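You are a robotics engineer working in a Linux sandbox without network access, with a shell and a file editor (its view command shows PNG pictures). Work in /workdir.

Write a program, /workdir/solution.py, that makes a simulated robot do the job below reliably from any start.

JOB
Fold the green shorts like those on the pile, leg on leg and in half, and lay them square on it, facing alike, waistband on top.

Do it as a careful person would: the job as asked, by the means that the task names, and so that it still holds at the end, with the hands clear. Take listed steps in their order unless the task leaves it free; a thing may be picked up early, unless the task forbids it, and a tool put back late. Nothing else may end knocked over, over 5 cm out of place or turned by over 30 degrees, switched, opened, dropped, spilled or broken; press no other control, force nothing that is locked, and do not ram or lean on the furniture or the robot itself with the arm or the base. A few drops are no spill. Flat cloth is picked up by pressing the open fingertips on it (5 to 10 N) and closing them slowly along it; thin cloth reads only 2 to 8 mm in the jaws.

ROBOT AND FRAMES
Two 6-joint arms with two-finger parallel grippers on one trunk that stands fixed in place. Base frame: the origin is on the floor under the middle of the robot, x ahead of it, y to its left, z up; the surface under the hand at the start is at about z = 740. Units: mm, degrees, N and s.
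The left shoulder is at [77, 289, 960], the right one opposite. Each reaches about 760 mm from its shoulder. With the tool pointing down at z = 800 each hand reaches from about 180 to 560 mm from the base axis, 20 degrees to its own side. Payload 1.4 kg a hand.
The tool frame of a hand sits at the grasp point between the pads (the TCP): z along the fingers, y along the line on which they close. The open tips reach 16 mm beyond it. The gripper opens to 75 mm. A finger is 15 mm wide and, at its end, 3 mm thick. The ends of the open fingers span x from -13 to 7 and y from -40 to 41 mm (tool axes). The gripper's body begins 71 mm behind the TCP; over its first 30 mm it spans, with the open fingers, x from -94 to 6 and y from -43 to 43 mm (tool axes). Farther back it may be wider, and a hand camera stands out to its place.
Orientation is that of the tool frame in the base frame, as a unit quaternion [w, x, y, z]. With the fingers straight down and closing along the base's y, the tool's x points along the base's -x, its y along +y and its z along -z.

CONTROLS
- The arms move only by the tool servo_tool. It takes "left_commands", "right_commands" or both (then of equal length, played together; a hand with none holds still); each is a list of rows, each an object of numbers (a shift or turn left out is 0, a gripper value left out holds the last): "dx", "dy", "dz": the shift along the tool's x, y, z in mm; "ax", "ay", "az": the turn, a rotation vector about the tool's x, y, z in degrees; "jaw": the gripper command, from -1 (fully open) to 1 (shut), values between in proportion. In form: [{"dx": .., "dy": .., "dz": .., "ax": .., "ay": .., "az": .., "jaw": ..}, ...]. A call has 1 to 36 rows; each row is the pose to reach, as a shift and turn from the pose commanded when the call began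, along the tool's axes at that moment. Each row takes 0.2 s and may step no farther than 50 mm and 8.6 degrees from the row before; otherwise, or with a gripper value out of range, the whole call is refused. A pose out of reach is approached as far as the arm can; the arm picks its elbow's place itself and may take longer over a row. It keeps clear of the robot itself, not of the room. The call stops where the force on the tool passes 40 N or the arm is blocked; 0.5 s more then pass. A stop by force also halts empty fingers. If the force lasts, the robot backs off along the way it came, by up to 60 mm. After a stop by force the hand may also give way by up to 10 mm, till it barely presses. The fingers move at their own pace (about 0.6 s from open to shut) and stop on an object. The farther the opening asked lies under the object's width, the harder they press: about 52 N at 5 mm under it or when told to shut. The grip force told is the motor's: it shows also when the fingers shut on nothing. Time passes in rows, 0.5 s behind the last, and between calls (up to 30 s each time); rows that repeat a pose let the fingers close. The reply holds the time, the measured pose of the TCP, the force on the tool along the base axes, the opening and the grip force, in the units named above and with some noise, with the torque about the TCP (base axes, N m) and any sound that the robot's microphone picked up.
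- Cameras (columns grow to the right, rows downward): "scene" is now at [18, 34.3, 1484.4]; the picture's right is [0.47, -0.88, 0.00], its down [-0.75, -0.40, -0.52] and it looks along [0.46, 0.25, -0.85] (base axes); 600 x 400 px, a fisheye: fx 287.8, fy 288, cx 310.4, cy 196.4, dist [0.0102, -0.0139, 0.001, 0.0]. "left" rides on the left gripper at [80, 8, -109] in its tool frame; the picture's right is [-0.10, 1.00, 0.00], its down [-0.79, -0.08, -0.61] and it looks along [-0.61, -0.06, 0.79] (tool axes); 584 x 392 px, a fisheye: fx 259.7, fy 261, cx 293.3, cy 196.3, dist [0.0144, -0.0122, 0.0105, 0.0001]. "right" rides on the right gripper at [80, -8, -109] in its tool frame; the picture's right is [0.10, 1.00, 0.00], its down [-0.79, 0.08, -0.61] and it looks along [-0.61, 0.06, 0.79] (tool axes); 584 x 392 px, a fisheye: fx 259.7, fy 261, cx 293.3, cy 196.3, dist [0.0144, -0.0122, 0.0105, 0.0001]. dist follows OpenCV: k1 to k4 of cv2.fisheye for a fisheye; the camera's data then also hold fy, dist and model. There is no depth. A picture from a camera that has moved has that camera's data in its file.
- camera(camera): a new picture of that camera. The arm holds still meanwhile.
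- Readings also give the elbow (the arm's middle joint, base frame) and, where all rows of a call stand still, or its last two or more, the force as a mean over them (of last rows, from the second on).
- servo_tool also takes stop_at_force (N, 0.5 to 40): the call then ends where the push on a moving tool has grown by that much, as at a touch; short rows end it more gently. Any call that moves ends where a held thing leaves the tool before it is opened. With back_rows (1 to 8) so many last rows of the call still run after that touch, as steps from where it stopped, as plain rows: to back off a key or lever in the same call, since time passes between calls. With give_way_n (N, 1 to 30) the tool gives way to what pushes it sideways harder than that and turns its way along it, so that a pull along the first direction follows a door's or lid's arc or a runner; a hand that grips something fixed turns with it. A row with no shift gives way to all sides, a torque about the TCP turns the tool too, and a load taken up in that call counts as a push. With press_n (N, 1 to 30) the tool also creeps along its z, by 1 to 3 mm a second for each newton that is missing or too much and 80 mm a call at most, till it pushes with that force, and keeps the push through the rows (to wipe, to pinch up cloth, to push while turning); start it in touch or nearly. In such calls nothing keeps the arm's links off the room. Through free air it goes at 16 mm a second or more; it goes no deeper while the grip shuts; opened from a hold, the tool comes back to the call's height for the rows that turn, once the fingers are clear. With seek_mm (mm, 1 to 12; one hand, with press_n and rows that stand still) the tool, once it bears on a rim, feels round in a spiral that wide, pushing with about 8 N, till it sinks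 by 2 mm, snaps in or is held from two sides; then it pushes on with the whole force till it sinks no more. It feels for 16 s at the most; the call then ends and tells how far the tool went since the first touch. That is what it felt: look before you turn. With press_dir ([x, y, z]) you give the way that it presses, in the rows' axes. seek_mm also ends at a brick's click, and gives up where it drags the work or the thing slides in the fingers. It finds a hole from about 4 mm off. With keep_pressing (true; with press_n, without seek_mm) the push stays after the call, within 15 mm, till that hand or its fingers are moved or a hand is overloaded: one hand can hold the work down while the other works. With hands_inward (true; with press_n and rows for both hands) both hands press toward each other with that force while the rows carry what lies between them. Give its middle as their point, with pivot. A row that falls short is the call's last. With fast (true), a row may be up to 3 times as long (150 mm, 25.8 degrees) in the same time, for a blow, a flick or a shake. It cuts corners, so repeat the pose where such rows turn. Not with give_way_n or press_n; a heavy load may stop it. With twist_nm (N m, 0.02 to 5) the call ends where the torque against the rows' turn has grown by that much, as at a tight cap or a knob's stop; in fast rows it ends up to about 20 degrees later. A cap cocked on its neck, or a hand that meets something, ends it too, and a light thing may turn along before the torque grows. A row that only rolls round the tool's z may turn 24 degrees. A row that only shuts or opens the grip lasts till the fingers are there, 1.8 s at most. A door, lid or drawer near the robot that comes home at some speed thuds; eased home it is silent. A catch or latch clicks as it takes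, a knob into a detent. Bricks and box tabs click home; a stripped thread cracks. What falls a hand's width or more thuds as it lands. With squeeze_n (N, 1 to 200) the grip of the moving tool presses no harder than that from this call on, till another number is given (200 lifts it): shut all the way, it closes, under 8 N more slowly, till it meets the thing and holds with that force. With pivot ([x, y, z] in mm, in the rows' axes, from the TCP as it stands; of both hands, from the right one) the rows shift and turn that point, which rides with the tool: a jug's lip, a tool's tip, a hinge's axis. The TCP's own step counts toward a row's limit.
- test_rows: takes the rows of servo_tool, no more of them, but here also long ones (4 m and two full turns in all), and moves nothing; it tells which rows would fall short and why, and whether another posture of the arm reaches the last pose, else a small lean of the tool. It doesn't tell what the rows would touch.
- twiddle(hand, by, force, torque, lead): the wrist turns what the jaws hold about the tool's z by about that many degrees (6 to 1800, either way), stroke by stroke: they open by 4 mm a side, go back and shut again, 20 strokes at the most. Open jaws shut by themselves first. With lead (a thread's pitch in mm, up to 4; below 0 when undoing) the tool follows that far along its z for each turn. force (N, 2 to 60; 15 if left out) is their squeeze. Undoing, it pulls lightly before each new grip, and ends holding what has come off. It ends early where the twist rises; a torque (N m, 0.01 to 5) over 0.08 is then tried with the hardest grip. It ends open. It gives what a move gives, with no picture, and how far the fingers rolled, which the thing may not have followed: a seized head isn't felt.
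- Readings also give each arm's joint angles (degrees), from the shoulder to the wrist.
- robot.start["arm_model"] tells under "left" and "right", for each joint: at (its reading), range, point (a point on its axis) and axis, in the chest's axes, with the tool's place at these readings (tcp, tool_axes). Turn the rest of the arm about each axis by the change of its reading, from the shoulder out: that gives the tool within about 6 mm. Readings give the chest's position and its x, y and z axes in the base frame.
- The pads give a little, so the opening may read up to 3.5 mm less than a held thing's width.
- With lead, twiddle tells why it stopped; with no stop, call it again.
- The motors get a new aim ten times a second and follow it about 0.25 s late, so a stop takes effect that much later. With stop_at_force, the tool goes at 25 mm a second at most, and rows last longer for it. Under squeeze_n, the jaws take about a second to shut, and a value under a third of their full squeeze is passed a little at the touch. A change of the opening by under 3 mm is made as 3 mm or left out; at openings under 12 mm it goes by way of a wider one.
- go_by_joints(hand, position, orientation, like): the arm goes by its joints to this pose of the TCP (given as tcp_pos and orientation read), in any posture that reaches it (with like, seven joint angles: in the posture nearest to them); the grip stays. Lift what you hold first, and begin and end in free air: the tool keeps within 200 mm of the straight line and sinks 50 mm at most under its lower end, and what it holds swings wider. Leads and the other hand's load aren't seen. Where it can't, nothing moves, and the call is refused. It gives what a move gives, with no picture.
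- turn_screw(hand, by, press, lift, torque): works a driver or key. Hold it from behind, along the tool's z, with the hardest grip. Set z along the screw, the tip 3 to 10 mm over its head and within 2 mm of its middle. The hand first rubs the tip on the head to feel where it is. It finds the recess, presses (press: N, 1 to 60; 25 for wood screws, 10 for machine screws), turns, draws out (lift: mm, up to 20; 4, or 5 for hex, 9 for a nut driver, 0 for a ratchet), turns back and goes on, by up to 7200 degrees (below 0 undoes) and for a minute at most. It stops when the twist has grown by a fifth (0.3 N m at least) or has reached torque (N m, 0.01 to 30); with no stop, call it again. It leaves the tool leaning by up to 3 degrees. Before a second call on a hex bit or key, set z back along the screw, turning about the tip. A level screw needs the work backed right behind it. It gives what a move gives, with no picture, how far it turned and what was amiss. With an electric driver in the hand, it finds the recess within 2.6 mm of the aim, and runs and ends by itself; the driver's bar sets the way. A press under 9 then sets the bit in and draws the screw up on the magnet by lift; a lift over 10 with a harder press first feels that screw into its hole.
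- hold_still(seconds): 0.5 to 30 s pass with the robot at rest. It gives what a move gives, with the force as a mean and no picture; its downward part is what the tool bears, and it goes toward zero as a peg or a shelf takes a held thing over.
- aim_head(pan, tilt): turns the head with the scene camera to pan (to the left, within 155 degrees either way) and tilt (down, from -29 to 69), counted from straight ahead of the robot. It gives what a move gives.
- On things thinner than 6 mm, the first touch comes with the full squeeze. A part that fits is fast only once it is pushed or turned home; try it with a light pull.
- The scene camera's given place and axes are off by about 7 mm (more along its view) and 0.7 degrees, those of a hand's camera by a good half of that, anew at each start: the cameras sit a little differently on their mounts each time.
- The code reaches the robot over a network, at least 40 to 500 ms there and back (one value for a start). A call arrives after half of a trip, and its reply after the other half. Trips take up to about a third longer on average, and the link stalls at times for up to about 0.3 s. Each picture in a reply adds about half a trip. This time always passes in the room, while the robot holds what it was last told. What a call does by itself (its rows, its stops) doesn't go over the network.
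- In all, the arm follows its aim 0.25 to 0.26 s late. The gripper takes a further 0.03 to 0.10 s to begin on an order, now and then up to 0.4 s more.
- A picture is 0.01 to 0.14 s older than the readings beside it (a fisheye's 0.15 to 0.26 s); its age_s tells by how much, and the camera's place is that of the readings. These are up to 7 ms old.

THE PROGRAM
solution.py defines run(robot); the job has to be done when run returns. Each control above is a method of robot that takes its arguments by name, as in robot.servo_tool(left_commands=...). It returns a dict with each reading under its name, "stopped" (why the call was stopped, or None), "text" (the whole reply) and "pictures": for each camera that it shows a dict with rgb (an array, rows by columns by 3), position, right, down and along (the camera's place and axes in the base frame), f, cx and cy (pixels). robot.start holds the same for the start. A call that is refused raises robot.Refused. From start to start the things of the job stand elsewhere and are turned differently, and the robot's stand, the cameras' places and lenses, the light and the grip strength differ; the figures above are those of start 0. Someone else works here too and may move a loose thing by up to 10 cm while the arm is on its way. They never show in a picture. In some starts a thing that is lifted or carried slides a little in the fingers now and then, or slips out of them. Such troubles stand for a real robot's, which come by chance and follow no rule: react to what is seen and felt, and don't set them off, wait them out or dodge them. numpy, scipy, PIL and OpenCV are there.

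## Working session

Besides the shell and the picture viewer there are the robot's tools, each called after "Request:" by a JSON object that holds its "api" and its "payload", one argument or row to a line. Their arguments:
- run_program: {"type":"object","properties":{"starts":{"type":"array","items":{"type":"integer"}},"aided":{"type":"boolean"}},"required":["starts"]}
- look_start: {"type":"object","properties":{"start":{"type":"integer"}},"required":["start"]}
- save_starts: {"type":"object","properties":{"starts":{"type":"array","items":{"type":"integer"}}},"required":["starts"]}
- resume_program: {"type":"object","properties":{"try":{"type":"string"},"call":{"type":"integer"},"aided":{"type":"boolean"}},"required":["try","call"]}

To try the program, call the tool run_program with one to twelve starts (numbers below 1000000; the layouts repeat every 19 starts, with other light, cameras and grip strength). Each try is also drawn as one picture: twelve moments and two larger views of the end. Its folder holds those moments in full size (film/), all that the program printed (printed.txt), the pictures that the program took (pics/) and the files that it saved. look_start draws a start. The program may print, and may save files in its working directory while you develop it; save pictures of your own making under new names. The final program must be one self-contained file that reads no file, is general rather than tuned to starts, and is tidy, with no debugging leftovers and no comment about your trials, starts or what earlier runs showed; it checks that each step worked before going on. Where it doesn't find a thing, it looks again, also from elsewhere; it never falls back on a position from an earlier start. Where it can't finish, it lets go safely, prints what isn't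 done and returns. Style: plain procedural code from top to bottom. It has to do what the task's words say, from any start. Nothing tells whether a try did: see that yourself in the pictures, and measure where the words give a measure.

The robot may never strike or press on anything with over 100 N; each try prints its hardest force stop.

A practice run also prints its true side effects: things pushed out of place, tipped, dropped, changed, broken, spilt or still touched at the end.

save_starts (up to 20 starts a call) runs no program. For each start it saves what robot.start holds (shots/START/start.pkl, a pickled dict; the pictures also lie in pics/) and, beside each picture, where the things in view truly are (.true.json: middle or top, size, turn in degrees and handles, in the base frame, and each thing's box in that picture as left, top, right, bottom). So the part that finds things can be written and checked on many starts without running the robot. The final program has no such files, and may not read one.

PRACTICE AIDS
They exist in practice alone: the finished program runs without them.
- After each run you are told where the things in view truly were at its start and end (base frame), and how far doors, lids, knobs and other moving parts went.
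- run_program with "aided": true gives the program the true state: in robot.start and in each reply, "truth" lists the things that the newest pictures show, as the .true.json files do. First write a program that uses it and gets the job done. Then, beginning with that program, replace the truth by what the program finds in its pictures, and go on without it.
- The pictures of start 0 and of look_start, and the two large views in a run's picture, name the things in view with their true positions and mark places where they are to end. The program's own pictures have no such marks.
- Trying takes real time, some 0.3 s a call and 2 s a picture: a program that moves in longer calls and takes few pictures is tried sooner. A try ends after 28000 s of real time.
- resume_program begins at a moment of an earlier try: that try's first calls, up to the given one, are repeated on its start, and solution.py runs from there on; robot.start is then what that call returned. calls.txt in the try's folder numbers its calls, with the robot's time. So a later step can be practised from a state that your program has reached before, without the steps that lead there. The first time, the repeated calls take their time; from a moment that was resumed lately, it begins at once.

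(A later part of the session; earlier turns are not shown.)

View /workdir/dev/a.png

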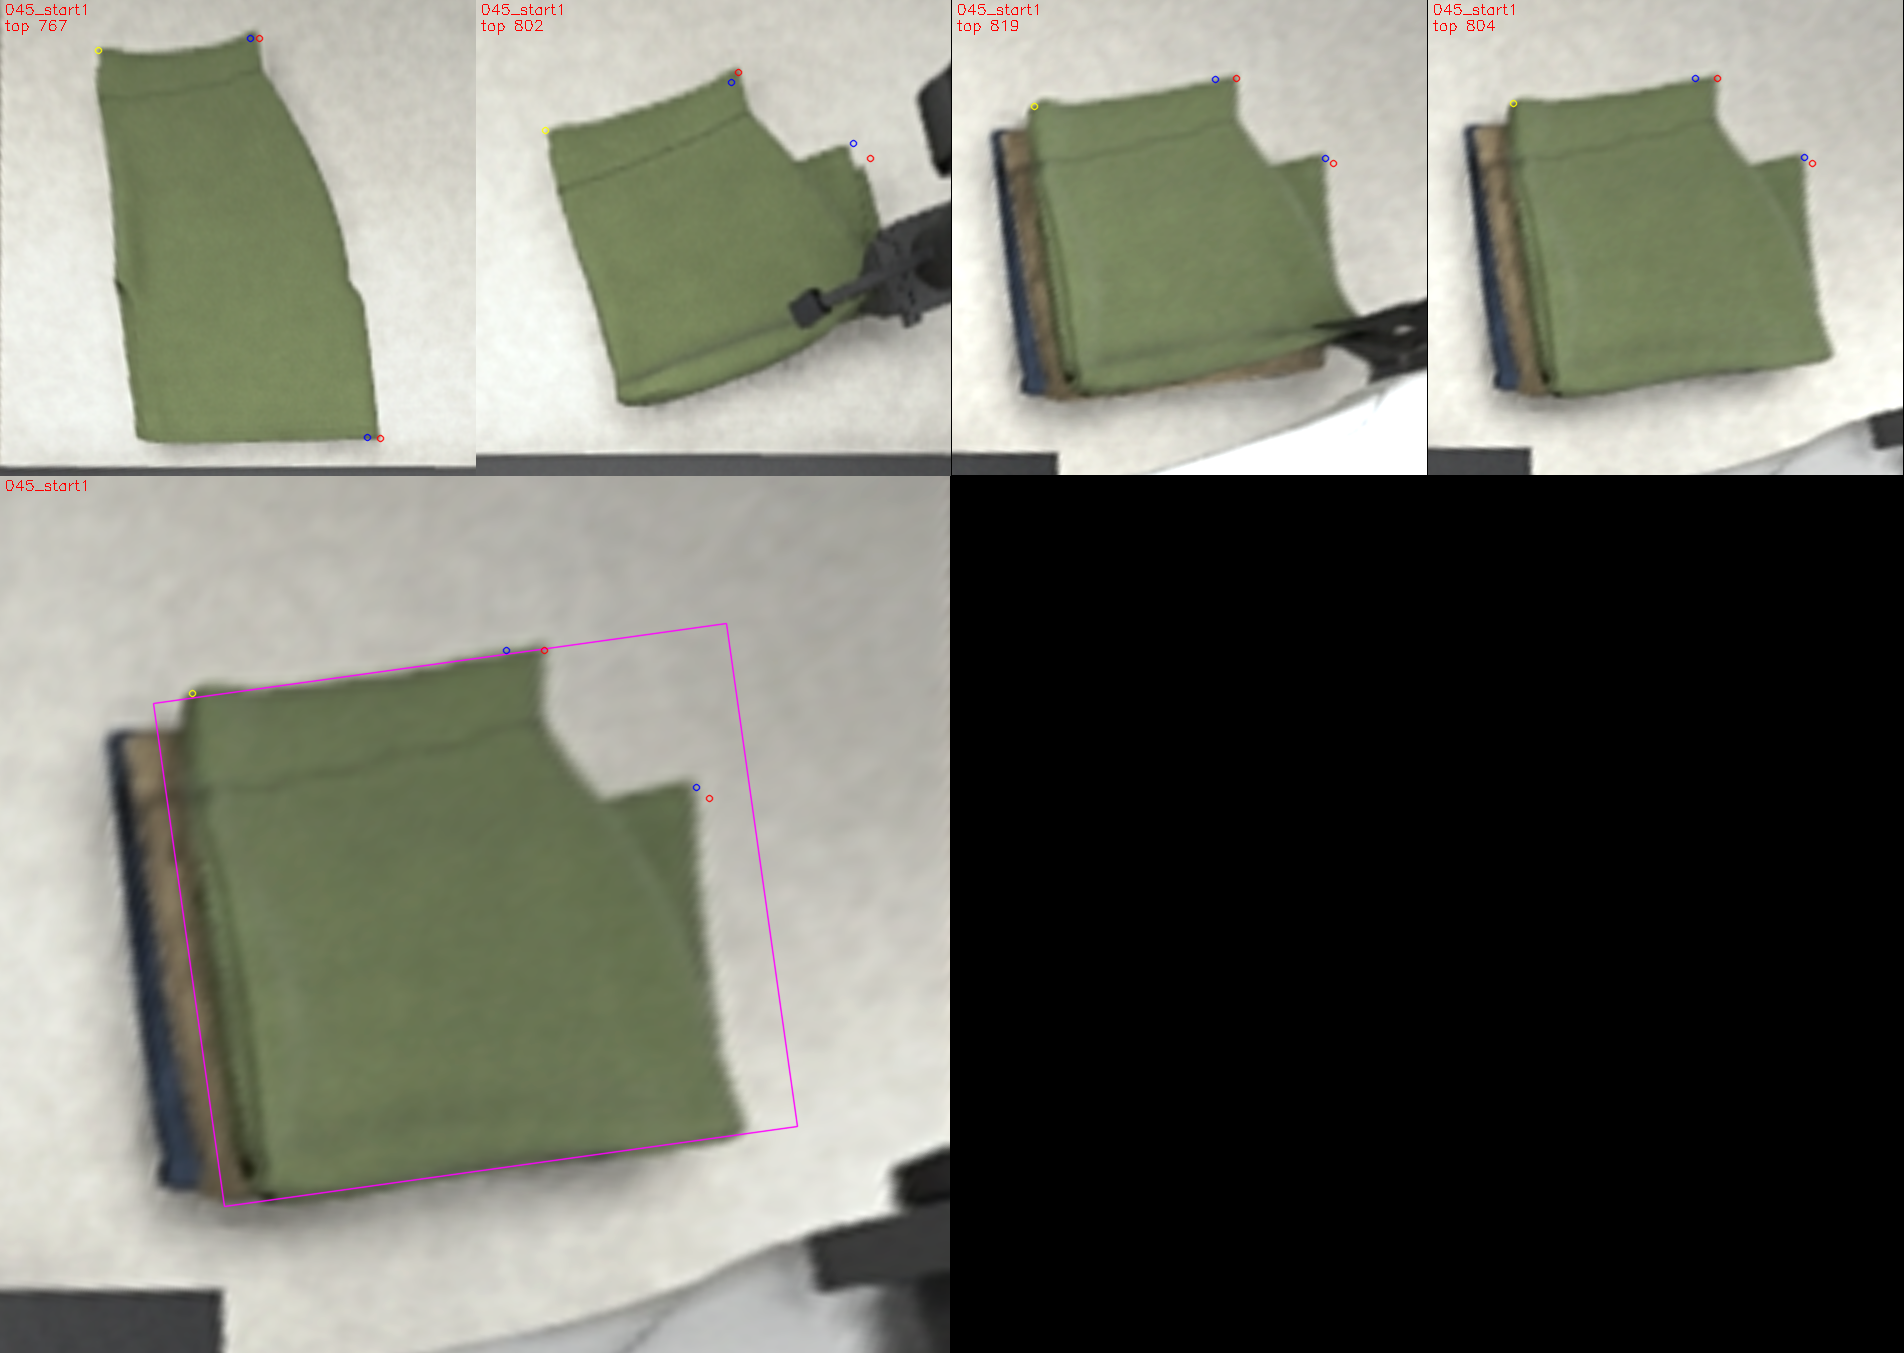

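```bash
cd /workdir && wc -l src/*.py && cat src/a_head.py && cat src/b_see.py
```

```text
   55 src/a_head.py
  250 src/b_see.py
  188 src/c_move.py
  295 src/d_steps.py
  788 total
"""Folds the green shorts leg on leg and in half, and lays them square on the pile.

Lengths are in mm and angles in degrees, in the base frame. A garment's own frame has
"along" toward its waistband and "across" to the left of that.
"""
import cv2
import numpy as np
from scipy.ndimage import gaussian_filter1d, map_coordinates
from scipy.optimize import least_squares
from scipy.spatial import cKDTree
from scipy.spatial.transform import Rotation

HANDS = ("left", "right")
UP = np.array([0., 0., 1.])
DOWN = np.diag([-1., 1., -1.])
TABLE = 740.
PIECE = 16.                                     # thickness of a folded garment
TIP = 16.                                       # from the grasp point to the fingertips
PLATE = {"front": 154., "back": -70., "side": 401., "top": 900.}   # the robot's own base plate
FOOT = {"left": np.array([60., 300., 960.]), "right": np.array([60., -300., 960.])}
JOINT_RANGE = np.array([[-140, 165], [-80, 112], [36, 168], [-82, 82], [20, 160], [-112, 112]], float)
JOINT_STIFFNESS = np.array([80, 80, 80, 10, 10, 10]) * 1000.       # N mm per radian
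HEM_GRIP, WAIST_GRIP = 52., 55.                 # how far inside the hem and the waist the centre line is pinched
HEM_X = 255.                                    # the nearest place for the hand that holds the hems
LEFT_REACH = 618.                               # how far from its foot the left hand can press
TOW_DIAGONAL, TOW_ARM = -128., 200.             # a towed bundle trails its corner at this angle and distance
DRAPE_TURN = 2.                                 # across the pile's edge it seems turned by this much
LEG_SPRING = 0.095                              # slant of the fold that lets the drawn-in legs hang as they were cut

state = {}


class Failed(Exception):
    """A step that could not be done."""


def unit(heading):
    return np.array([np.cos(np.radians(heading)), np.sin(np.radians(heading)), 0.])


def heading_of(v):
    return np.degrees(np.arctan2(v[1], v[0]))


def place(frame, along, across, z=TABLE):
    """The point with these coordinates in a frame (origin, heading), at height z."""
    origin, heading = frame
    return np.append((origin + along * unit(heading) + across * unit(heading + 90))[:2], z)


def own(frame, points):
    """The coordinates (along, across) of points in a frame (origin, heading)."""
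    origin, heading = frame
    return (points - origin) @ unit(heading), (points - origin) @ unit(heading + 90)


# ---------------------------------------------------------------- pictures

def project(pic, points):
    d = np.asarray(points, float) - pic["position"]
    x, y = d @ pic["right"], d @ pic["down"]
    r = np.hypot(x, y) + 1e-9
    t = np.arctan2(r, d @ pic["along"])
    t = t * np.polyval([*pic["dist"][::-1], 1], t ** 2)
    return np.stack([pic["cx"] + pic["f"] * t * x / r, pic["cy"] + pic["fy"] * t * y / r], -1)


def rays(pic, pixels):
    a, b = (pixels[..., 0] - pic["cx"]) / pic["f"], (pixels[..., 1] - pic["cy"]) / pic["fy"]
    t = bent = np.hypot(a, b) + 1e-9
    for _ in range(6):
        t = bent / np.polyval([*pic["dist"][::-1], 1], t ** 2)
    local = np.stack([a * np.sin(t) / bent, b * np.sin(t) / bent, np.cos(t)], -1)
    return local @ np.array([pic["right"], pic["down"], pic["along"]])


def on_plane(pic, pixels, z):
    d = rays(pic, pixels)
    return pic["position"] + d * ((z - pic["position"][2]) / np.minimum(d[..., 2], -1e-3))[..., None]


def remounted(pic, error):
    """The picture with its camera shifted by error[:3] and turned by error[3:], in the camera's axes."""
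    axes = np.array([pic["right"], pic["down"], pic["along"]]).T
    right, down, along = (axes @ Rotation.from_rotvec(error[3:], degrees=True).as_matrix()).T
    return dict(pic, position=pic["position"] + axes @ error[:3], right=right, down=down, along=along)


def sample(image, pixels):
    return map_coordinates(np.asarray(image, np.float32), [pixels[..., 1], pixels[..., 0]], order=1, mode="nearest")


def steepest(image, lines):
    """On each line of pixels: where the image rises most, and by how much."""
    rise = gaussian_filter1d(sample(image, lines), 3, axis=1, order=1, mode="nearest")
    return lines[np.arange(len(lines)), rise.argmax(1)], 10 * rise.max(1)


def tints(pic):
    """Greenness, warmth and lightness of each pixel, against the picture's own white."""
    rgb = cv2.GaussianBlur(pic["rgb"].astype(np.float32), (0, 0), 0.8) + 4
    pale = np.where(rgb.max(2) < 250, rgb.min(2), 0)
    r, g, b = np.log(rgb / np.median(rgb[pale >= np.percentile(pale, 92)], axis=0)).transpose(2, 0, 1)
    return (g - r) + 0.63 * (g - b), (g - b) - 0.63 * (g - r), np.exp((r + g + b) / 3)


def blobs(mask, share):
    """The connected parts of a mask that have at least this share of the largest one's area."""
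    mask = cv2.morphologyEx(mask.astype(np.uint8), cv2.MORPH_OPEN, np.ones((3, 3), np.uint8))
    _, labels, stats, _ = cv2.connectedComponentsWithStats(mask)
    areas = np.append(0, stats[1:, cv2.CC_STAT_AREA])
    return (areas >= max(share * areas.max(), 60))[labels]


def green_mask(pic):
    green, _, light = tints(pic)
    mask = (green > 0.16) & (light > 0.2)
    if mask.any():
        mask &= light > 0.5 * np.median(light[mask])
    return blobs(mask, 0.1)


def rim(mask, image, least):
    """The pixels, to a fraction, where the masked thing ends with a rise of the image."""
    contours = cv2.findContours(mask.astype(np.uint8), cv2.RETR_LIST, cv2.CHAIN_APPROX_NONE)[0]
    if not contours:
        return np.zeros((0, 2))
    at = np.vstack(contours)[:, 0]
    outward = -np.stack(np.gradient(cv2.GaussianBlur(mask.astype(np.float32), (0, 0), 1.5))[::-1], -1)[at[:, 1], at[:, 0]]
    outward /= np.linalg.norm(outward, axis=1, keepdims=True) + 1e-9
    pixels, rise = steepest(image, at[:, None] + outward[:, None] * np.arange(-2.5, 4, 0.25)[:, None])
    return pixels[rise > least * np.percentile(rise, 75)]


def green_rim(pic):
    rgb = pic["rgb"].astype(np.float32)
    return rim(green_mask(pic), rgb[..., 0] + rgb[..., 2], 0.25)


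def head_error(pic):
    """How the head camera sits on its mount, from the edges of the robot's base plate."""
    front, back, side, top = PLATE.values()
    edges = [((front, y), (1, 0)) for y in np.linspace(-390, 390, 40)]
    for s in (-1, 1):
        edges += [((back, s * y), (-1, 0)) for y in np.linspace(250, 390, 10)]
        edges += [((x, s * side), (0, s)) for x in (*np.linspace(-60, 10, 8), 122, 128, 134, 140)]
    points, normals = np.array([(*p, top) for p, _ in edges]), np.array([(*n, 0) for _, n in edges])
    error = np.zeros(6)
    for span in (24, 6):
        lines = project(remounted(pic, error), points[:, None] + normals[:, None] * np.arange(-span, span, 0.4)[:, None])
        pixels, _ = steepest(pic["rgb"].mean(2), lines)
        error = least_squares(lambda e: np.append(((on_plane(remounted(pic, e), pixels, top) - points) * normals).sum(1) / 1.5,
                                                  e / [4, 4, 8, 0.45, 0.45, 0.45]), error, loss="soft_l1").x
    return error


def outer_line(values):
    """Where the outermost dense row of these coordinates lies, and how many of them it holds."""
    grid = np.percentile(values, 98) + np.arange(-16, 3, 0.5)
    weight = np.exp(-0.5 * ((values - grid[:, None]) / 2.5) ** 2).sum(1)
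    return grid[weight.argmax()], weight.max()


def corner_of(points, guess, span):
    """The frame at the square corner of an outline whose edges face about this heading and to the left of it."""
    fits = [(outer_line(points @ unit(h)), outer_line(points @ unit(h + 90)), h) for h in guess + np.arange(-span, span, 0.5)]
    (far, _), (left, _), heading = max(fits, key=lambda f: f[0][1] + f[1][1])
    return far * unit(heading) + left * unit(heading + 90), heading


def pile_mask(pic):
    """The pile's top piece: warm-coloured, and lying on the table to the right."""
    green, warm, light = tints(pic)
    x, y, _ = on_plane(pic, np.stack(np.meshgrid(*map(np.arange, green.shape[::-1])), -1), TABLE + 2 * PIECE).transpose(2, 0, 1)
    near = (x > 130) & (x < 720) & (y < -150) & (y > -1000)
    ground = np.median(warm[near & (abs(green) < 0.1) & (warm < 0.2) & (light > 0.5)])
    mask = blobs((warm > ground + 0.13) & (abs(green) < 0.13) & (light > 0.35), 0)
    count, labels = cv2.connectedComponents(mask.astype(np.uint8))
    return blobs((np.bincount(labels[near], minlength=count) > 0.95 * np.bincount(labels.ravel()))[labels] & mask, 0.1)


def pile_outline(pic):
    rgb = pic["rgb"].astype(np.float32)
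    return on_plane(pic, rim(pile_mask(pic), rgb[..., 2] - rgb[..., 0], 0.25), TABLE + PIECE + 2)


def draped_outline(pic, pile):
    """The outline of the folded shorts, which lie on the table, on the pile or across its edge."""
    pixels = rim(green_mask(pic), -tints(pic)[0], 0.2)
    points = on_plane(pic, pixels, TABLE + 10)
    for share in np.linspace(0, 1, 17):
        higher = on_plane(pic, pixels, TABLE + 10 + 2 * PIECE * share)
        along, across = own(pile["frame"], higher)
        beside = np.hypot((abs(along) - pile["length"] / 2).clip(0), (abs(across) - pile["width"] / 2).clip(0))
        points[beside <= 60 * (1 - share)] = higher[beside <= 60 * (1 - share)]
    return points


def box_of(points, guess, span):
    """The frame at the middle of a folded garment's outline, with its length and width."""
    def straightness(heading):
        return sum(outer_line(points @ unit(heading + side))[1] for side in (0, 90, 180))
    heading = max(guess + np.arange(-span, span, 0.5), key=straightness)
    far, left, near = (outer_line(points @ unit(heading + side))[0] for side in (0, 90, 180))
    right = np.percentile(points @ unit(heading - 90), 99)
    return ((far - near) / 2 * unit(heading) + (left - right) / 2 * unit(heading + 90), heading), far + near, left + right


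def leg_gap(points, frame, along):
    """The middle and width of the gap between the legs at this level; no width where none is seen."""
    a, c = own(frame, points)
    c = np.sort(c[(abs(a - along) < 15) & (abs(c) < 70)])
    if len(c) < 6:
        return 0., 0.
    split = (c[1] + c[-2]) / 2
    left, right = np.median(c[c >= split]), np.median(c[c <= split])
    return (left + right) / 2, left - right


def open_shorts(pic):
    """Shorts that lie open: their frame at the middle of the waist, length, width, and the gap between the legs."""
    points = on_plane(pic, green_rim(pic), TABLE + 6)
    if len(points) < 150:
        return None
    heading = 0.
    for _ in range(2):
        left, right = (points[np.argmax(points @ unit(heading + side))] for side in (40, -40))
        heading = heading_of(left - right) - 90
    frame = (left + right) / 2, heading
    along, across = own(frame, points)
    length = -np.percentile(along[abs(across) < 130], 5)
    middle, gap = leg_gap(points, frame, HEM_GRIP - length)
    if not (350 < length < 650 and 280 < np.linalg.norm(left - right) < 520 and abs(heading) < 35):
        return None
    return {"frame": frame, "length": length, "width": np.ptp(across), "gap": gap,
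            "hem": place(frame, HEM_GRIP - length, middle), "waist": place(frame, -WAIST_GRIP, 0)}


def slit_near(pic, frame):
    """From a frame's origin to the point between the legs where the hems are pinched: along, across, and the gap there."""
    points = on_plane(pic, green_rim(pic), frame[0][2])
    along, across = own(frame, points)
    hems = along[(abs(abs(across) - 70) < 28) & (abs(along + HEM_GRIP) < 45)]
    if len(hems) < 10:
        return None
    return np.median(hems) + HEM_GRIP, *leg_gap(points, frame, -8)


def seam_offset(pic, frame, stretch, span):
    """How far to the left of a frame's origin a thin dark seam runs, over this stretch along it, or None."""
    along, across = np.meshgrid(np.arange(*stretch), np.arange(-span, span, 0.5), indexing="ij")
    grey = np.log(cv2.GaussianBlur(pic["rgb"].mean(2), (0, 0), 0.7) + 4)
    best = (0., None)
    for slant in np.arange(-0.3, 0.31, 0.02):
        points = frame[0] + along[..., None] * unit(frame[1]) + (across + slant * along)[..., None] * unit(frame[1] + 90)
        profile = sample(grey, project(pic, points)).mean(0)
        depth = np.minimum(profile[:-14], profile[14:]) - profile[7:-7]
        best = max(best, (depth.max(), across[0, 7 + depth.argmax()]), key=lambda b: b[0])
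    return best[1] if best[0] > 0.02 else None


def centre_seam(pic, frame):
    """How far to the left of a frame's origin the centre seam meets the waistband, or None."""
    band = seam_offset(pic, (frame[0], frame[1] - 90), (-60, 60), 60)
    return None if band is None else seam_offset(pic, (frame[0] + band * unit(frame[1]), frame[1]), (-24, -5), 35)


def hand_error(pic, pose):
    """How a hand's camera sits on its mount, from where it sees the tips of the open fingers."""
    tip, turn = pose
    light = tints(pic)[2]
    seen, expected = [], []
    for side in (-39.7, 39.7):
        x, y = np.meshgrid(np.arange(28, -25, -0.5), side + np.arange(-15, 15, 0.25), indexing="ij")
        pixels = project(pic, tip + np.stack([x, y, 0 * x], -1) @ turn.T)
        shade = sample(light, pixels)
        dark = shade < (np.percentile(shade, 3) + np.percentile(shade[:15], 20)) / 2
        row = min(np.argmax(dark.sum(1) >= 8) + 2, len(dark) - 1)
        if row < 5 or not 6 <= dark[row].sum() <= 40:
            return None
        seen.append(pixels[row][dark[row]].mean(0))
        expected.append(tip + turn @ [4.3, side, 0])
    fit = least_squares(lambda e: np.append((project(remounted(pic, e), expected) - seen) / 0.8, e / [3, 3, 5, 0.3, 0.3, 0.3]), np.zeros(6))
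    return fit.x if fit.cost < 12 else None


def tip_error(pic, tip, outline):
    """How far the fingertips truly lie from their reading: fits the hand's view of the cloth to the head's outline of it."""
    sights = rays(pic, green_rim(pic))
    sights = sights[sights[:, 2] < -0.4][::3]
    if len(sights) < 40:
        return None
    joined = np.linalg.norm(np.diff(outline, axis=0), axis=1) < 10
    edge = cKDTree(np.linspace(outline[:-1][joined], outline[1:][joined], 6, endpoint=False).reshape(-1, 3))

    def distances(error):
        turn = Rotation.from_rotvec(error[3:], degrees=True).as_matrix()
        eye, d = tip + error[:3] + turn @ (pic["position"] - tip), sights @ turn.T
        return edge.query(eye + d * ((outline[0, 2] - eye[2]) / d[:, 2])[:, None])[0] * sights[:, 2] ** 2

    error = np.zeros(6)
    for scale in (10, 4, 1.5):
        error = least_squares(lambda e: np.append(np.sqrt(np.log1p((distances(e) / scale) ** 2)) * 0.5, e / [10, 10, 5, 3, 3, 3]),
                              error, x_scale=[3, 3, 3, 1, 1, 1], max_nfev=25).x
    return error if np.median(distances(error)) < 2.5 else None
```

```bash
cd /workdir && cat src/c_move.py
```

```text
# ---------------------------------------------------------------- arms

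def tool(yaw, lean=0., side=0.):
    """Fingers down and closing across the heading yaw, tipped toward it by lean and to its left by side."""
    angles = np.stack(np.broadcast_arrays(yaw, -np.asarray(lean), side), -1)
    return Rotation.from_euler("ZYX", angles, degrees=True).as_matrix() @ DOWN


def arm(hand, tips, turns):
    """For each pose of the fingertips: joint angles (nan out of reach), points on the joints' axes, and the axes."""
    x, z = turns[..., 0], turns[..., 2]
    wrist = tips - (166.3 + TIP) * z - 44 * x
    azimuth = np.arctan2(*(wrist - FOOT[hand]).T[1::-1])
    out = np.stack([np.cos(azimuth), np.sin(azimuth), 0 * azimuth], 1)
    hinge = np.cross(UP, out)
    pitch = np.arctan2((z * out).sum(1), -z[:, 2])
    link = np.sin(pitch)[:, None] * out - np.cos(pitch)[:, None] * UP
    shoulder, knuckle = FOOT[hand] + 20 * out, wrist - 74 * link
    far, high = ((knuckle - shoulder) * out).sum(1), (knuckle - shoulder)[:, 2]
    span, upper, fore = np.hypot(far, high), 264., 252.24
    with np.errstate(invalid="ignore"):
        q2 = np.pi / 2 - np.arctan2(high, far) - np.arccos((upper ** 2 + span ** 2 - fore ** 2) / (2 * upper * span))
        q3 = np.radians(193.76) - np.arccos((upper ** 2 + fore ** 2 - span ** 2) / (2 * upper * fore))
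    elbow = shoulder + upper * (np.sin(q2)[:, None] * out + np.cos(q2)[:, None] * UP)
    swivel = np.cross(hinge, link)
    angles = [azimuth * (-1 if hand == "left" else 1), q2, q3, np.pi - pitch - q2 - q3,
              np.pi / 2 + np.arcsin(np.clip((z * hinge).sum(1), -1, 1)),
              -np.arctan2((x * np.cross(z, swivel)).sum(1), (x * swivel).sum(1))]
    return (np.degrees(np.stack(angles, 1)), np.stack([FOOT[hand] + 0 * out, shoulder, elbow, knuckle, wrist, wrist], 1),
            np.stack([UP + 0 * out, hinge, hinge, hinge, swivel, z], 1))


def reach(hand, tip, yaw, lean=0., side=0., free=(25, 60, 30)):
    """The pose (fingertips, orientation) in reach and clear of the plate and table that is nearest to the one asked."""
    grid = np.stack(np.meshgrid(*[np.linspace(-f, f, 2 * int(f / 2.5) + 1) for f in free]), -1).reshape(-1, 3)
    turns = tool(*(grid + [yaw, lean, side]).T)
    tip = np.asarray(tip, float)
    angles = arm(hand, tip, turns)[0]
    fault = np.nan_to_num(np.maximum(JOINT_RANGE[:, 0] - angles, angles - JOINT_RANGE[:, 1]), nan=300).clip(0).sum(1)
    for part, room in (((80, 0, -125), 50), ((-44, 0, -116), 70), ((-44, 0, -186), 60)):
        x, y, z = (tip + turns @ np.array(part, float)).T
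        outside = np.stack([x - PLATE["front"] + 4, abs(y) - PLATE["side"] - 14, abs(z - PLATE["top"] + 38) - 33], 1)
        fault += (room - np.linalg.norm(outside.clip(0), axis=1)).clip(0) + (TABLE + 38 - z).clip(0)
    return tip, turns[np.argmin(10 * fault + ((grid / np.maximum(free, 1)) ** 2).sum(1))]


def raised(pose, height):
    return pose[0] + height * UP, pose[1]


def pushing(hand, pose, force):
    """The command with which the soft arm pushes down with this force when it rests at the pose."""
    tip, turn = pose
    _, (points,), (axes,) = arm(hand, tip, turn[None])
    give = np.nan_to_num((axes * np.cross(tip - points, -force * UP)).sum(1)) / JOINT_STIFFNESS
    return tip + give @ np.nan_to_num(np.cross(axes, tip - points)), Rotation.from_rotvec(give @ axes).as_matrix() @ turn


def read(hand):
    """The measured pose of a hand's fingertips."""
    w, x, y, z = state["reading"][hand + "_orientation"]
    turn = Rotation.from_quat([x, y, z, w]).as_matrix()
    return np.array(state["reading"][hand + "_tcp_pos"]) + TIP * turn[:, 2], turn


def holds(hand):
    return 1.5 < state["reading"][hand + "_width"] < 25


def move(ways, step=30., jaw=None, **options):
    """Takes the hands together through their lists of poses. Returns whether they got through."""
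    ways = {hand: [state["aim"][hand], *way] for hand, way in ways.items()}
    poses = {hand: [] for hand in ways}
    for legs in zip(*[zip(way, way[1:]) for way in ways.values()]):
        turns = [Rotation.from_matrix(a[1].T @ b[1]).as_rotvec() for a, b in legs]
        count = int(max(1, *[np.ceil(np.linalg.norm(b[0] - a[0]) / step) for a, b in legs],
                        *[np.ceil(np.degrees(np.linalg.norm(turn)) / 8) for turn in turns]))
        for hand, (a, b), turn in zip(ways, legs, turns):
            poses[hand] += [(a[0] + f * (b[0] - a[0]), a[1] @ Rotation.from_rotvec(f * turn).as_matrix())
                            for f in np.arange(1, count + 1) / count]
    while any(poses.values()):
        commands = {}
        for hand in ways:
            tip0, turn0 = state["aim"][hand]
            rows = commands[hand + "_commands"] = []
            for tip, turn in poses[hand][:36]:
                shift = turn0.T @ (tip - TIP * turn[:, 2] - tip0 + TIP * turn0[:, 2])
                twist = Rotation.from_matrix(turn0.T @ turn).as_rotvec(degrees=True)
                rows.append(dict(zip(("dx", "dy", "dz", "ax", "ay", "az"), map(float, [*shift, *twist]))))
                if jaw is not None:
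                    rows[-1]["jaw"] = float(1 - 2 * jaw / 75)
        reply = state["reading"] = state["robot"].servo_tool(**commands, **options)
        if reply["stopped"] or "out of reach" in reply["text"]:
            state["aim"].update({hand: read(hand) for hand in ways})
            return False
        for hand in ways:
            state["aim"][hand], poses[hand] = poses[hand][:36][-1], poses[hand][36:]
    return True


def set_jaws(hands, opening):
    move({hand: [state["aim"][hand]] for hand in hands}, jaw=opening, squeeze_n=45)


def swing(poses, jaw=None):
    """Takes empty hands to these poses, each on an arc round its arm's foot."""
    ways = {}
    for hand, pose in poses.items():
        ends = []
        for tip, turn in (state["aim"][hand], pose):
            azimuth = heading_of(tip - FOOT[hand])
            ends.append((np.array([azimuth, np.linalg.norm((tip - FOOT[hand])[:2]), tip[2]]), tool(azimuth).T @ turn))
        (start, first), (end, last) = ends
        twist = Rotation.from_matrix(first.T @ last).as_rotvec()
        count = int(abs(end[0] - start[0]) / 12) + 1
        ways[hand] = [(place((FOOT[hand], azimuth), radius, 0, z), tool(azimuth) @ first @ Rotation.from_rotvec(f * twist).as_matrix())
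                      for f in np.linspace(0, 1, count + 1)[1:] for azimuth, radius, z in [start + f * (end - start)]]
    count = max(map(len, ways.values()))
    if not move({hand: way + way[-1:] * (count - len(way)) for hand, way in ways.items()}, step=48, jaw=jaw):
        raise Failed("an arm was held up on its way")


def park(*hands):
    """Swings the hands, opened, out of the head camera's view."""
    swing({hand: (np.array([90., s * 590, 1000.]), tool(s * 75.)) for hand, s in zip(HANDS, (1, -1)) if hand in hands}, jaw=75)


def look(camera):
    return remounted(state["robot"].camera(camera=camera)["pictures"][camera], state["mount"][camera])


def calibrate(hand):
    """Finds how the camera of an open hand sits, unless that is known."""
    if not state["mount"][hand].any():
        error = hand_error(look(hand), read(hand))
        state["mount"][hand] = np.zeros(6) if error is None else error


def press(poses, opening, force=9):
    """Presses open fingertips on the cloth and rolls each hand till both tips bear. Returns the levelled poses."""
    poses = dict(poses)
    move({hand: [(tip + 30 * UP + 12 * unit(heading_of(tip - FOOT[hand]) + 90), turn), (tip + 25 * UP, turn)]
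          for hand, (tip, turn) in poses.items()}, step=45, jaw=opening)
    stride, last = dict.fromkeys(poses, 3.), dict.fromkeys(poses, 0.)
    for _ in range(5):
        move({hand: [pushing(hand, pose, force)] for hand, pose in poses.items()}, step=15)
        level = True
        for hand, (tip, turn) in poses.items():
            moment = read(hand)[1][:, 0] @ state["reading"][hand + "_moment"]
            share = np.clip(moment / (max(state["reading"][hand + "_force"][2], 4) * opening / 2000), -1, 1)
            if abs(share) > 0.5 and stride[hand] > 1:
                stride[hand] /= 2 if share * last[hand] < 0 else 1
                poses[hand] = tip, turn @ Rotation.from_euler("x", share * stride[hand], degrees=True).as_matrix()
                level, last[hand] = False, share
        if level:
            break
    return poses


def lift_off(poses):
    move({hand: [pose, raised(pose, 35)] for hand, pose in poses.items()}, step=45)


def shut(poses):
    """Shuts pressed fingertips and takes the pressure off the table."""
    set_jaws(poses, 0)
    move({hand: [pose] for hand, pose in poses.items()})


def pinch(poses, opening, miss_of, within):
    """Pinches up the cloth at the poses; miss_of(hand) tells by how much pressed fingertips miss their spot."""
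    for attempt in range(4):
        poses = press(poses, opening)
        misses = {hand: miss_of(hand) for hand in poses}
        if attempt == 3 or max(map(np.linalg.norm, misses.values())) < within:
            break
        lift_off(poses)
        poses = {hand: (tip + misses[hand], turn) for hand, (tip, turn) in poses.items()}
    shut(poses)
    return all(map(holds, poses))


def let_go(sweeps):
    """Opens the hands, which lie on a fold, and draws each out of it along its sweep and up."""
    set_jaws(sweeps, 36)
    aims = {hand: state["aim"][hand] for hand in sweeps}
    move({hand: [(tip + sweeps[hand], turn), (tip + sweeps[hand] + 90 * UP, turn)] for hand, (tip, turn) in aims.items()})
```

```bash
cd /workdir && cat src/d_steps.py; cat dev/build.py; cat dev/x3.py
```

```text
# ---------------------------------------------------------------- the job

def find(measure, name):
    """Measures something in the head camera's picture; where that fails, looks again with the head turned."""
    found = measure(look("scene"))
    if found is None:
        for pan, tilt in ((-20, 60), (20, 60), (0, 66)):
            state["reading"] = state["robot"].aim_head(pan=pan, tilt=tilt)
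            found = measure(look("scene"))
            if found is not None:
                break
        state["reading"] = state["robot"].aim_head(pan=0, tilt=58)
    if found is None:
        raise Failed(f"{name} could not be made out")
    return found


def pile_in(pic):
    points = pile_outline(pic)
    if len(points) < 100:
        return None
    frame, length, width = box_of(points, 0, 45)
    if not (200 < length < 350 and 230 < width < 400):
        return None
    return {"frame": frame, "length": length, "width": width, "outline": np.stack(own(frame, points), 1)}


def followed(pile, pic):
    """Sets the pile's frame anew where the part of it that is in view shows that it has been moved."""
    points = pile_outline(pic)[::3]
    along, across = own(pile["frame"], points)
    if ((abs(along) > pile["length"] / 2 + 12) | (abs(across) > pile["width"] / 2 + 15)).sum() > 6:
        edge, (origin, heading) = cKDTree(pile["outline"]), pile["frame"]

        def misfit(v):
            return np.minimum(edge.query(np.stack(own((origin + [v[0], v[1], 0], heading + v[2]), points), 1))[0], 15)

        shifts = np.arange(-110., 111, 10)
        best = min(([x, y, turn] for x in shifts for y in shifts for turn in range(-20, 21, 5)), key=lambda v: misfit(v).sum())
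        best = least_squares(misfit, best, loss="cauchy", f_scale=3, x_scale=[3, 3, 1]).x
        if misfit(best).mean() < 0.8 * misfit(np.zeros(3)).mean():
            pile["frame"] = origin + [best[0], best[1], 0], heading + best[2]
    return pile


def leg_on_leg_in(pic):
    points = on_plane(pic, green_rim(pic), TABLE + 13)
    if len(points) < 100:
        return None
    frame = corner_of(points[points[:, 0] > points[:, 0].max() - 300], 8, 25)
    along, across = own(frame, points)
    return {"frame": frame, "outline": points, "length": -np.percentile(along, 5), "width": -np.percentile(across[along < -380], 1)}


def get_ready():
    state["reading"] = state["robot"].aim_head(pan=0, tilt=58)
    park(*HANDS)
    state["mount"]["scene"] = head_error(look("scene"))


def bring_within_reach():
    """Draws the open shorts sideways by a hip till the left arm will reach their waist. Returns them as they lie then."""
    for _ in range(4):
        shorts = find(open_shorts, "the open shorts")
        heading = shorts["frame"][1]
        waist = place((shorts["waist"], heading), min(HEM_X - shorts["hem"][0], 0), 0)
        y = waist[1]
        if np.linalg.norm((waist - FOOT["left"])[:2]) < LEFT_REACH + 10 and max(y, shorts["hem"][1]) < 190:
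            return shorts
        side = 1 if y < 85 else -1
        tip = place(shorts["frame"], -0.52 * shorts["length"], side * 0.36 * shorts["width"], TABLE + 2)
        shift = np.clip(side * (85 - y), 45, 170) * unit(heading + side * 90)
        hand = "left" if side > 0 else "right"
        start, end = (reach(hand, point, 0, free=(40, 45, 0)) for point in (tip, tip + shift))
        swing({hand: raised(start, 60)}, jaw=0)
        move({hand: [raised(start, 20), pushing(hand, start, 5), pushing(hand, end, 5)]}, step=20)
        lift_off({hand: (read(hand)[0], end[1])})
        park(hand)
    raise Failed("the shorts could not be brought within reach")


def take_hems(shorts):
    """Draws the legs together with the right hand's fingertips and pinches up both at their inner edges."""
    heading = shorts["frame"][1]
    pose = reach("right", shorts["hem"] + 2 * UP, heading, free=(12, 50, 0))
    swing({"right": raised(pose, 70)})
    calibrate("right")
    slit = slit_near(look("right"), (shorts["hem"] + 6 * UP, heading))
    if slit is None or np.hypot(*slit[:2]) > 32 or abs(slit[2] - shorts["gap"]) > 15:
        return False
    for _ in range(9):
        pose = press({"right": pose}, 75)["right"]
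        slit = slit_near(look("right"), (read("right")[0], heading))
        if slit is None:
            break
        along, across, gap = slit
        if gap < 8 and abs(across) < 3 and abs(along) < 12:
            shut({"right": pose})
            if state["reading"]["right_width"] > 3:
                return True
            set_jaws(["right"], 30)
        elif gap >= 8 and abs(across) + gap / 2 < 34 and abs(along) < 20:
            set_jaws(["right"], 75 - min(gap - 3, 56))
        lift_off({"right": pose})
        pose = place((pose[0], heading), along if abs(along) > 6 else 0, across, pose[0][2]), pose[1]
    lift_off({"right": pose})
    return False


def take_waist(spot, heading):
    """Pinches up the centre seam with the left hand, where it meets the waistband."""
    spot = spot - max(np.linalg.norm((spot - FOOT["left"])[:2]) - LEFT_REACH, 0) * unit(heading) + 2 * UP
    swing({"left": raised(reach("left", spot, heading, free=(12, 50, 0)), 60)})
    calibrate("left")
    below = place((read("left")[0], heading), 0, 0, TABLE + 6)
    seam = centre_seam(look("left"), (below, heading))
    if seam is not None:
        spot = place((spot, heading), 0, seam + own((spot, heading), below)[1], spot[2])
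    pose = reach("left", spot, heading, free=(12, 50, 0))
    if not pinch({"left": pose}, 50, lambda hand: -own((spot, heading), read(hand)[0])[1] * unit(heading + 90), 4):
        raise Failed("the waist could not be pinched up")


def check_grips(hands, what):
    if not all(map(holds, hands)):
        raise Failed(f"the shorts slipped from the fingers {what}")


def fold_leg_on_leg():
    """Lifts the shorts by their centre line, at the hem and the waist, and lays them down to the left."""
    for _ in range(3):
        shorts = bring_within_reach()
        if take_hems(shorts):
            break
        park("right")
    else:
        raise Failed("the hems could not be pinched up")
    heading = shorts["frame"][1]
    start = read("right")[0] * [1, 1, 0]
    hem = place((start, heading), min(HEM_X - start[0], 0), 0, 0)
    move({"right": [reach("right", point + (TABLE + 45) * UP, heading, -5, side) for point, side in ((start, 10), (hem, 38))]}, step=25)
    hem = read("right")[0] * [1, 1, 0]
    take_waist(shorts["waist"] + (hem - start) @ unit(heading) * unit(heading), heading)
    waist = read("left")[0] * [1, 1, 0]
    span = np.linalg.norm(waist - hem) - 10

    def carry(stations, step):
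        """Each station: the waist's grip, the centre line's heading, the hem's height, and how both hands tip sideways."""
        ways = {"left": [], "right": []}
        for tip, line, height, left_side, right_side in stations:
            ways["left"].append(reach("left", tip, min(line, 12), 30, left_side))
            ways["right"].append(reach("right", place((np.array(tip), line), -span, 0, height), min(line, 12), -8, right_side))
        move(ways, step)

    line, top = heading_of(waist - hem), np.array([622., 22., 0.])
    carry([(waist + 800 * UP - 6 * unit(line), line, 830, 0, 38),
           (0.7 * waist + 0.3 * top + 900 * UP, 0.7 * line + 4, 930, 0, 35),
           (top + 990 * UP, 13, 1035, 0, 25)], 35)
    check_grips(HANDS, "as they were lifted")
    carry([((620, 27, 960), 14, 1025, -30, 15), ((620, 55, 920), 14, 1005, -35, 15), ((620, 148, 895), 15, 975, -35, 15),
           ((620, 222, 835), 11.5, 865, -35, 15), ((618, 305, 765), 10, 765, -30, 15)], 25)
    set_jaws(HANDS, 36)
    waist, hem = (state["aim"][hand][0] + 33 * unit(100) for hand in HANDS)
    move({"left": [reach("left", waist, 9, 30, -25), reach("left", waist + 85 * UP, 9, 30, -10)],
          "right": [reach("right", hem, 9, -8, 15), reach("right", hem + 85 * UP + 10 * unit(-80), 9, -8, 20)]}, step=25)
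    park(*HANDS)


def fold_in_half(folded, length, width):
    """Lifts the shorts along the fold line and lays them down toward the robot, waistband on top.

    The right hand keeps its hold on the fold.
    """
    frame, heading = folded["frame"], folded["frame"][1]
    along, across = own(frame, folded["outline"])
    edges = across[abs(along + length) < 25]
    slant = LEG_SPRING + np.clip((width - folded["width"]) / (2 * (folded["length"] - length)), -0.04, 0.06)
    spots = {hand: place(frame, -length + slant * (c + 130), c, TABLE + 4)
             for hand, c in zip(HANDS, (np.percentile(edges, 80) - 28, np.percentile(edges, 20) + 34))}
    poses, errors = {}, {}
    for hand, lean in (("left", 18), ("right", -18)):
        pose = reach(hand, spots[hand], heading - 90, lean, free=(12, 50, 0))
        swing({hand: raised(pose, 110)})
        move({hand: [raised(pose, 80)]}, jaw=70)
        error = tip_error(look(hand), read(hand)[0], folded["outline"])
        errors[hand] = np.zeros(3) if error is None else error[:3]
        poses[hand] = pose[0] - errors[hand] * [1, 1, 0], pose[1]

    def miss(hand):
        off = spots[hand] - read(hand)[0] - errors[hand]
        return off @ unit(heading) * unit(heading) + 0.6 * off @ unit(heading + 90) * unit(heading + 90)

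    if not pinch(poses, 70, miss, 4.5):
        raise Failed("the fold could not be pinched up")
    left, right = (read(hand)[0] * [1, 1, 0] for hand in HANDS)
    span = np.linalg.norm(left - right)

    def carry(stations, step):
        """Each station: the left grip, the garment's heading, the hands' tip sideways, their leans and their slack."""
        ways = {"left": [], "right": []}
        for tip, line, side, left_lean, right_lean, pull in stations:
            ways["left"].append(reach("left", tip, line - 90, left_lean, side))
            ways["right"].append(reach("right", np.array(tip) + (span + pull) * unit(line - 90), line - 90, right_lean, side))
        move(ways, step)

    line = heading_of(left - right) - 90
    carry([(left + 830 * UP, line, 0, 18, -15, 5), (left + [0, -8, 930], line + 1, 0, 16, -8, 10),
           (left + [30, -28, 1040], line + 4, 15, 14, 0, 15), ((570, 150, 1045), 18, 35, 12, 6, 18)], 35)
    check_grips(HANDS, "as they were lifted")
    carry([((560, 147, 1015), 18, 35, 12, 6, 18), ((495, 126, 945), 18, 35, 12, 6, 18), ((375, 87, 888), 18, 30, 12, 6, 18),
           ((315, 67, 830), 18, 20, 18, -3, 18), ((250, 47, 768), 18, 10, 18, -3, 18)], 25)
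    let_go({"left": 22 * unit(198) + 8 * unit(108)})
    park("left")
    check_grips(["right"], "as they were laid down")


def bundle_in(pic, pile, guess):
    """The folded shorts: their frame at the corner between waistband and crease, their outline and their length."""
    points = draped_outline(pic, pile)
    if len(points) < 80:
        return None
    frame = corner_of(points, guess, 20)
    along, across = own(frame, points)
    fold = along[(across < -15) & (across > -130) & (along < -150)]
    return {"frame": frame, "outline": points, "length": -np.percentile(fold, 30)} if len(fold) > 8 else None


def tow_path(tip, heading, steering, distance):
    """Where the grip and the heading go when the bundle trails a grip that is pulled off its diagonal by these angles."""
    path, stride = [], distance / len(steering) / 3
    for angle in steering:
        for _ in range(3):
            tip = tip + stride * unit(heading + TOW_DIAGONAL + angle)
            heading = heading + np.degrees(stride * np.sin(np.radians(angle)) / TOW_ARM)
        path.append((tip, heading))
    return path


def tow_plan(tip, heading, goal, goal_heading):
    """The path that brings the grip to its goal with the bundle turned right, steering least at the end."""
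    count = int(np.clip(np.linalg.norm(goal - tip) / 30, 1, 14))
    farthest = max(570, np.linalg.norm((goal - FOOT["right"])[:2]))

    def misfit(v):
        path = tow_path(tip, heading, v[:-1], v[-1])
        beyond = [max(0, np.linalg.norm((p - FOOT["right"])[:2]) - farthest) for p, _ in path]
        middle = place(path[-1], 110, 120) - place((goal, goal_heading), 110, 120)
        weights = 0.03 + 0.6 * np.exp(-v[-1] * np.linspace(1, 0, count) / 100) * min(1, v[-1] / 400)
        return [*middle[:2], 3 * (path[-1][1] - goal_heading), *v[:-1] * weights, *np.diff(v[:-1]) * 0.04, *beyond, 0.01 * v[-1]]

    v = least_squares(misfit, [*np.zeros(count), np.linalg.norm(goal - tip) + 1], x_scale=[10] * count + [50],
                      bounds=([-60] * count + [0], [60] * count + [2000])).x
    return tow_path(tip, heading, v[:-1], v[-1]), v[-1]


def lay_on_pile(pile):
    """Draws the folded shorts by their corner onto the pile, steering by the head camera."""
    heading, left_to_go, length, lag = 18., 1000., None, np.zeros(3)
    for _ in range(16):
        bundle = find(lambda pic: bundle_in(pic, followed(pile, pic), heading), "the folded shorts")
        length = length or bundle["length"]
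        tip, frame = read("right")[0] * [1, 1, 0], bundle["frame"]
        if 50 < left_to_go < 280:
            frame = frame[0], frame[1] - DRAPE_TURN
        corner = place(pile["frame"], length / 2 - 2, pile["width"] / 2, 0), pile["frame"][1]
        path, distance = tow_plan(tip, frame[1], place(corner, *own(frame, tip), 0), corner[1])
        if distance < 6:
            break
        way = []
        for i, (point, heading) in enumerate(path[:int(np.ceil(len(path) / 4))]):
            left_to_go = distance * (1 - (i + 1) / len(path))
            height = TABLE + 2 * PIECE + 25 + 35 * np.clip((left_to_go - 30) / 110, 0, 1)
            way.append(reach("right", point + height * UP + lag, heading - 90, 0, 25))
        move({"right": way})
        check_grips(["right"], "on their way to the pile")
        lag = np.clip(state["aim"]["right"][0] - read("right")[0], -20, 20)
    move({"right": [reach("right", state["aim"]["right"][0], heading - 90, 0, 12)]})
    let_go({"right": 22 * unit(heading + 180)})
    park("right")


def run(robot):
    state.update(robot=robot, reading=robot.start, mount={camera: np.zeros(6) for camera in (*HANDS, "scene")})
    state["aim"] = {hand: read(hand) for hand in HANDS}
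    try:
        get_ready()
        fold_leg_on_leg()
        folded = find(leg_on_leg_in, "the shorts, folded leg on leg")
        pile = find(pile_in, "the pile")
        fold_in_half(folded, pile["length"] - 7, pile["width"])
        lay_on_pile(pile)
        look("scene")
    except (Failed, robot.Refused) as trouble:
        print("Not done:", trouble)
# build.py [final | RUN CALL EXP] : builds solution.py
import sys,glob,pickle,re
src=''.join(open(f).read() for f in sorted(glob.glob('src/*.py')))
if sys.argv[1:2]!=['final']:
    stages=[n for n in ('get_ready','take_hems','fold_leg_on_leg','spread_legs','fold_in_half','lay_on_pile','check_result','nudge') if f'def {n}(' in src]
    traced=[n for n in ('head_error','hand_error','open_shorts','slit_near','centre_seam','leg_on_leg_in','pile_in','tip_error','bundle_in','tow_plan','pile_shift','misfit_on') if f'def {n}(' in src]
    src+=f'\nSTAGES={stages}\nTRACED={traced}\nRESUME=None\n'
    if len(sys.argv)==2:
        src+=open(f'dev/{sys.argv[1]}.py').read()
    if len(sys.argv)>3:
        m=pickle.load(open(f'runs/{sys.argv[1]}/marks.pkl','rb'))[int(sys.argv[2])]
        print('resume before',m[0])
        src+=f'RESUME=({sys.argv[2]},{m[1]!r})\n'+open(f'dev/{sys.argv[3]}.py').read()
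    src+=open('dev/tail.py').read()
open('solution.py','w').write(src)
compile(src,'solution.py','exec')
def resumed(*a):
    folded = find(leg_on_leg_in, "the shorts, folded leg on leg")
    pile = find(pile_in, "the pile")
    fold_in_half(folded, pile["length"] - 7, pile["width"])
    lay_on_pile(pile)
    look("scene")
```

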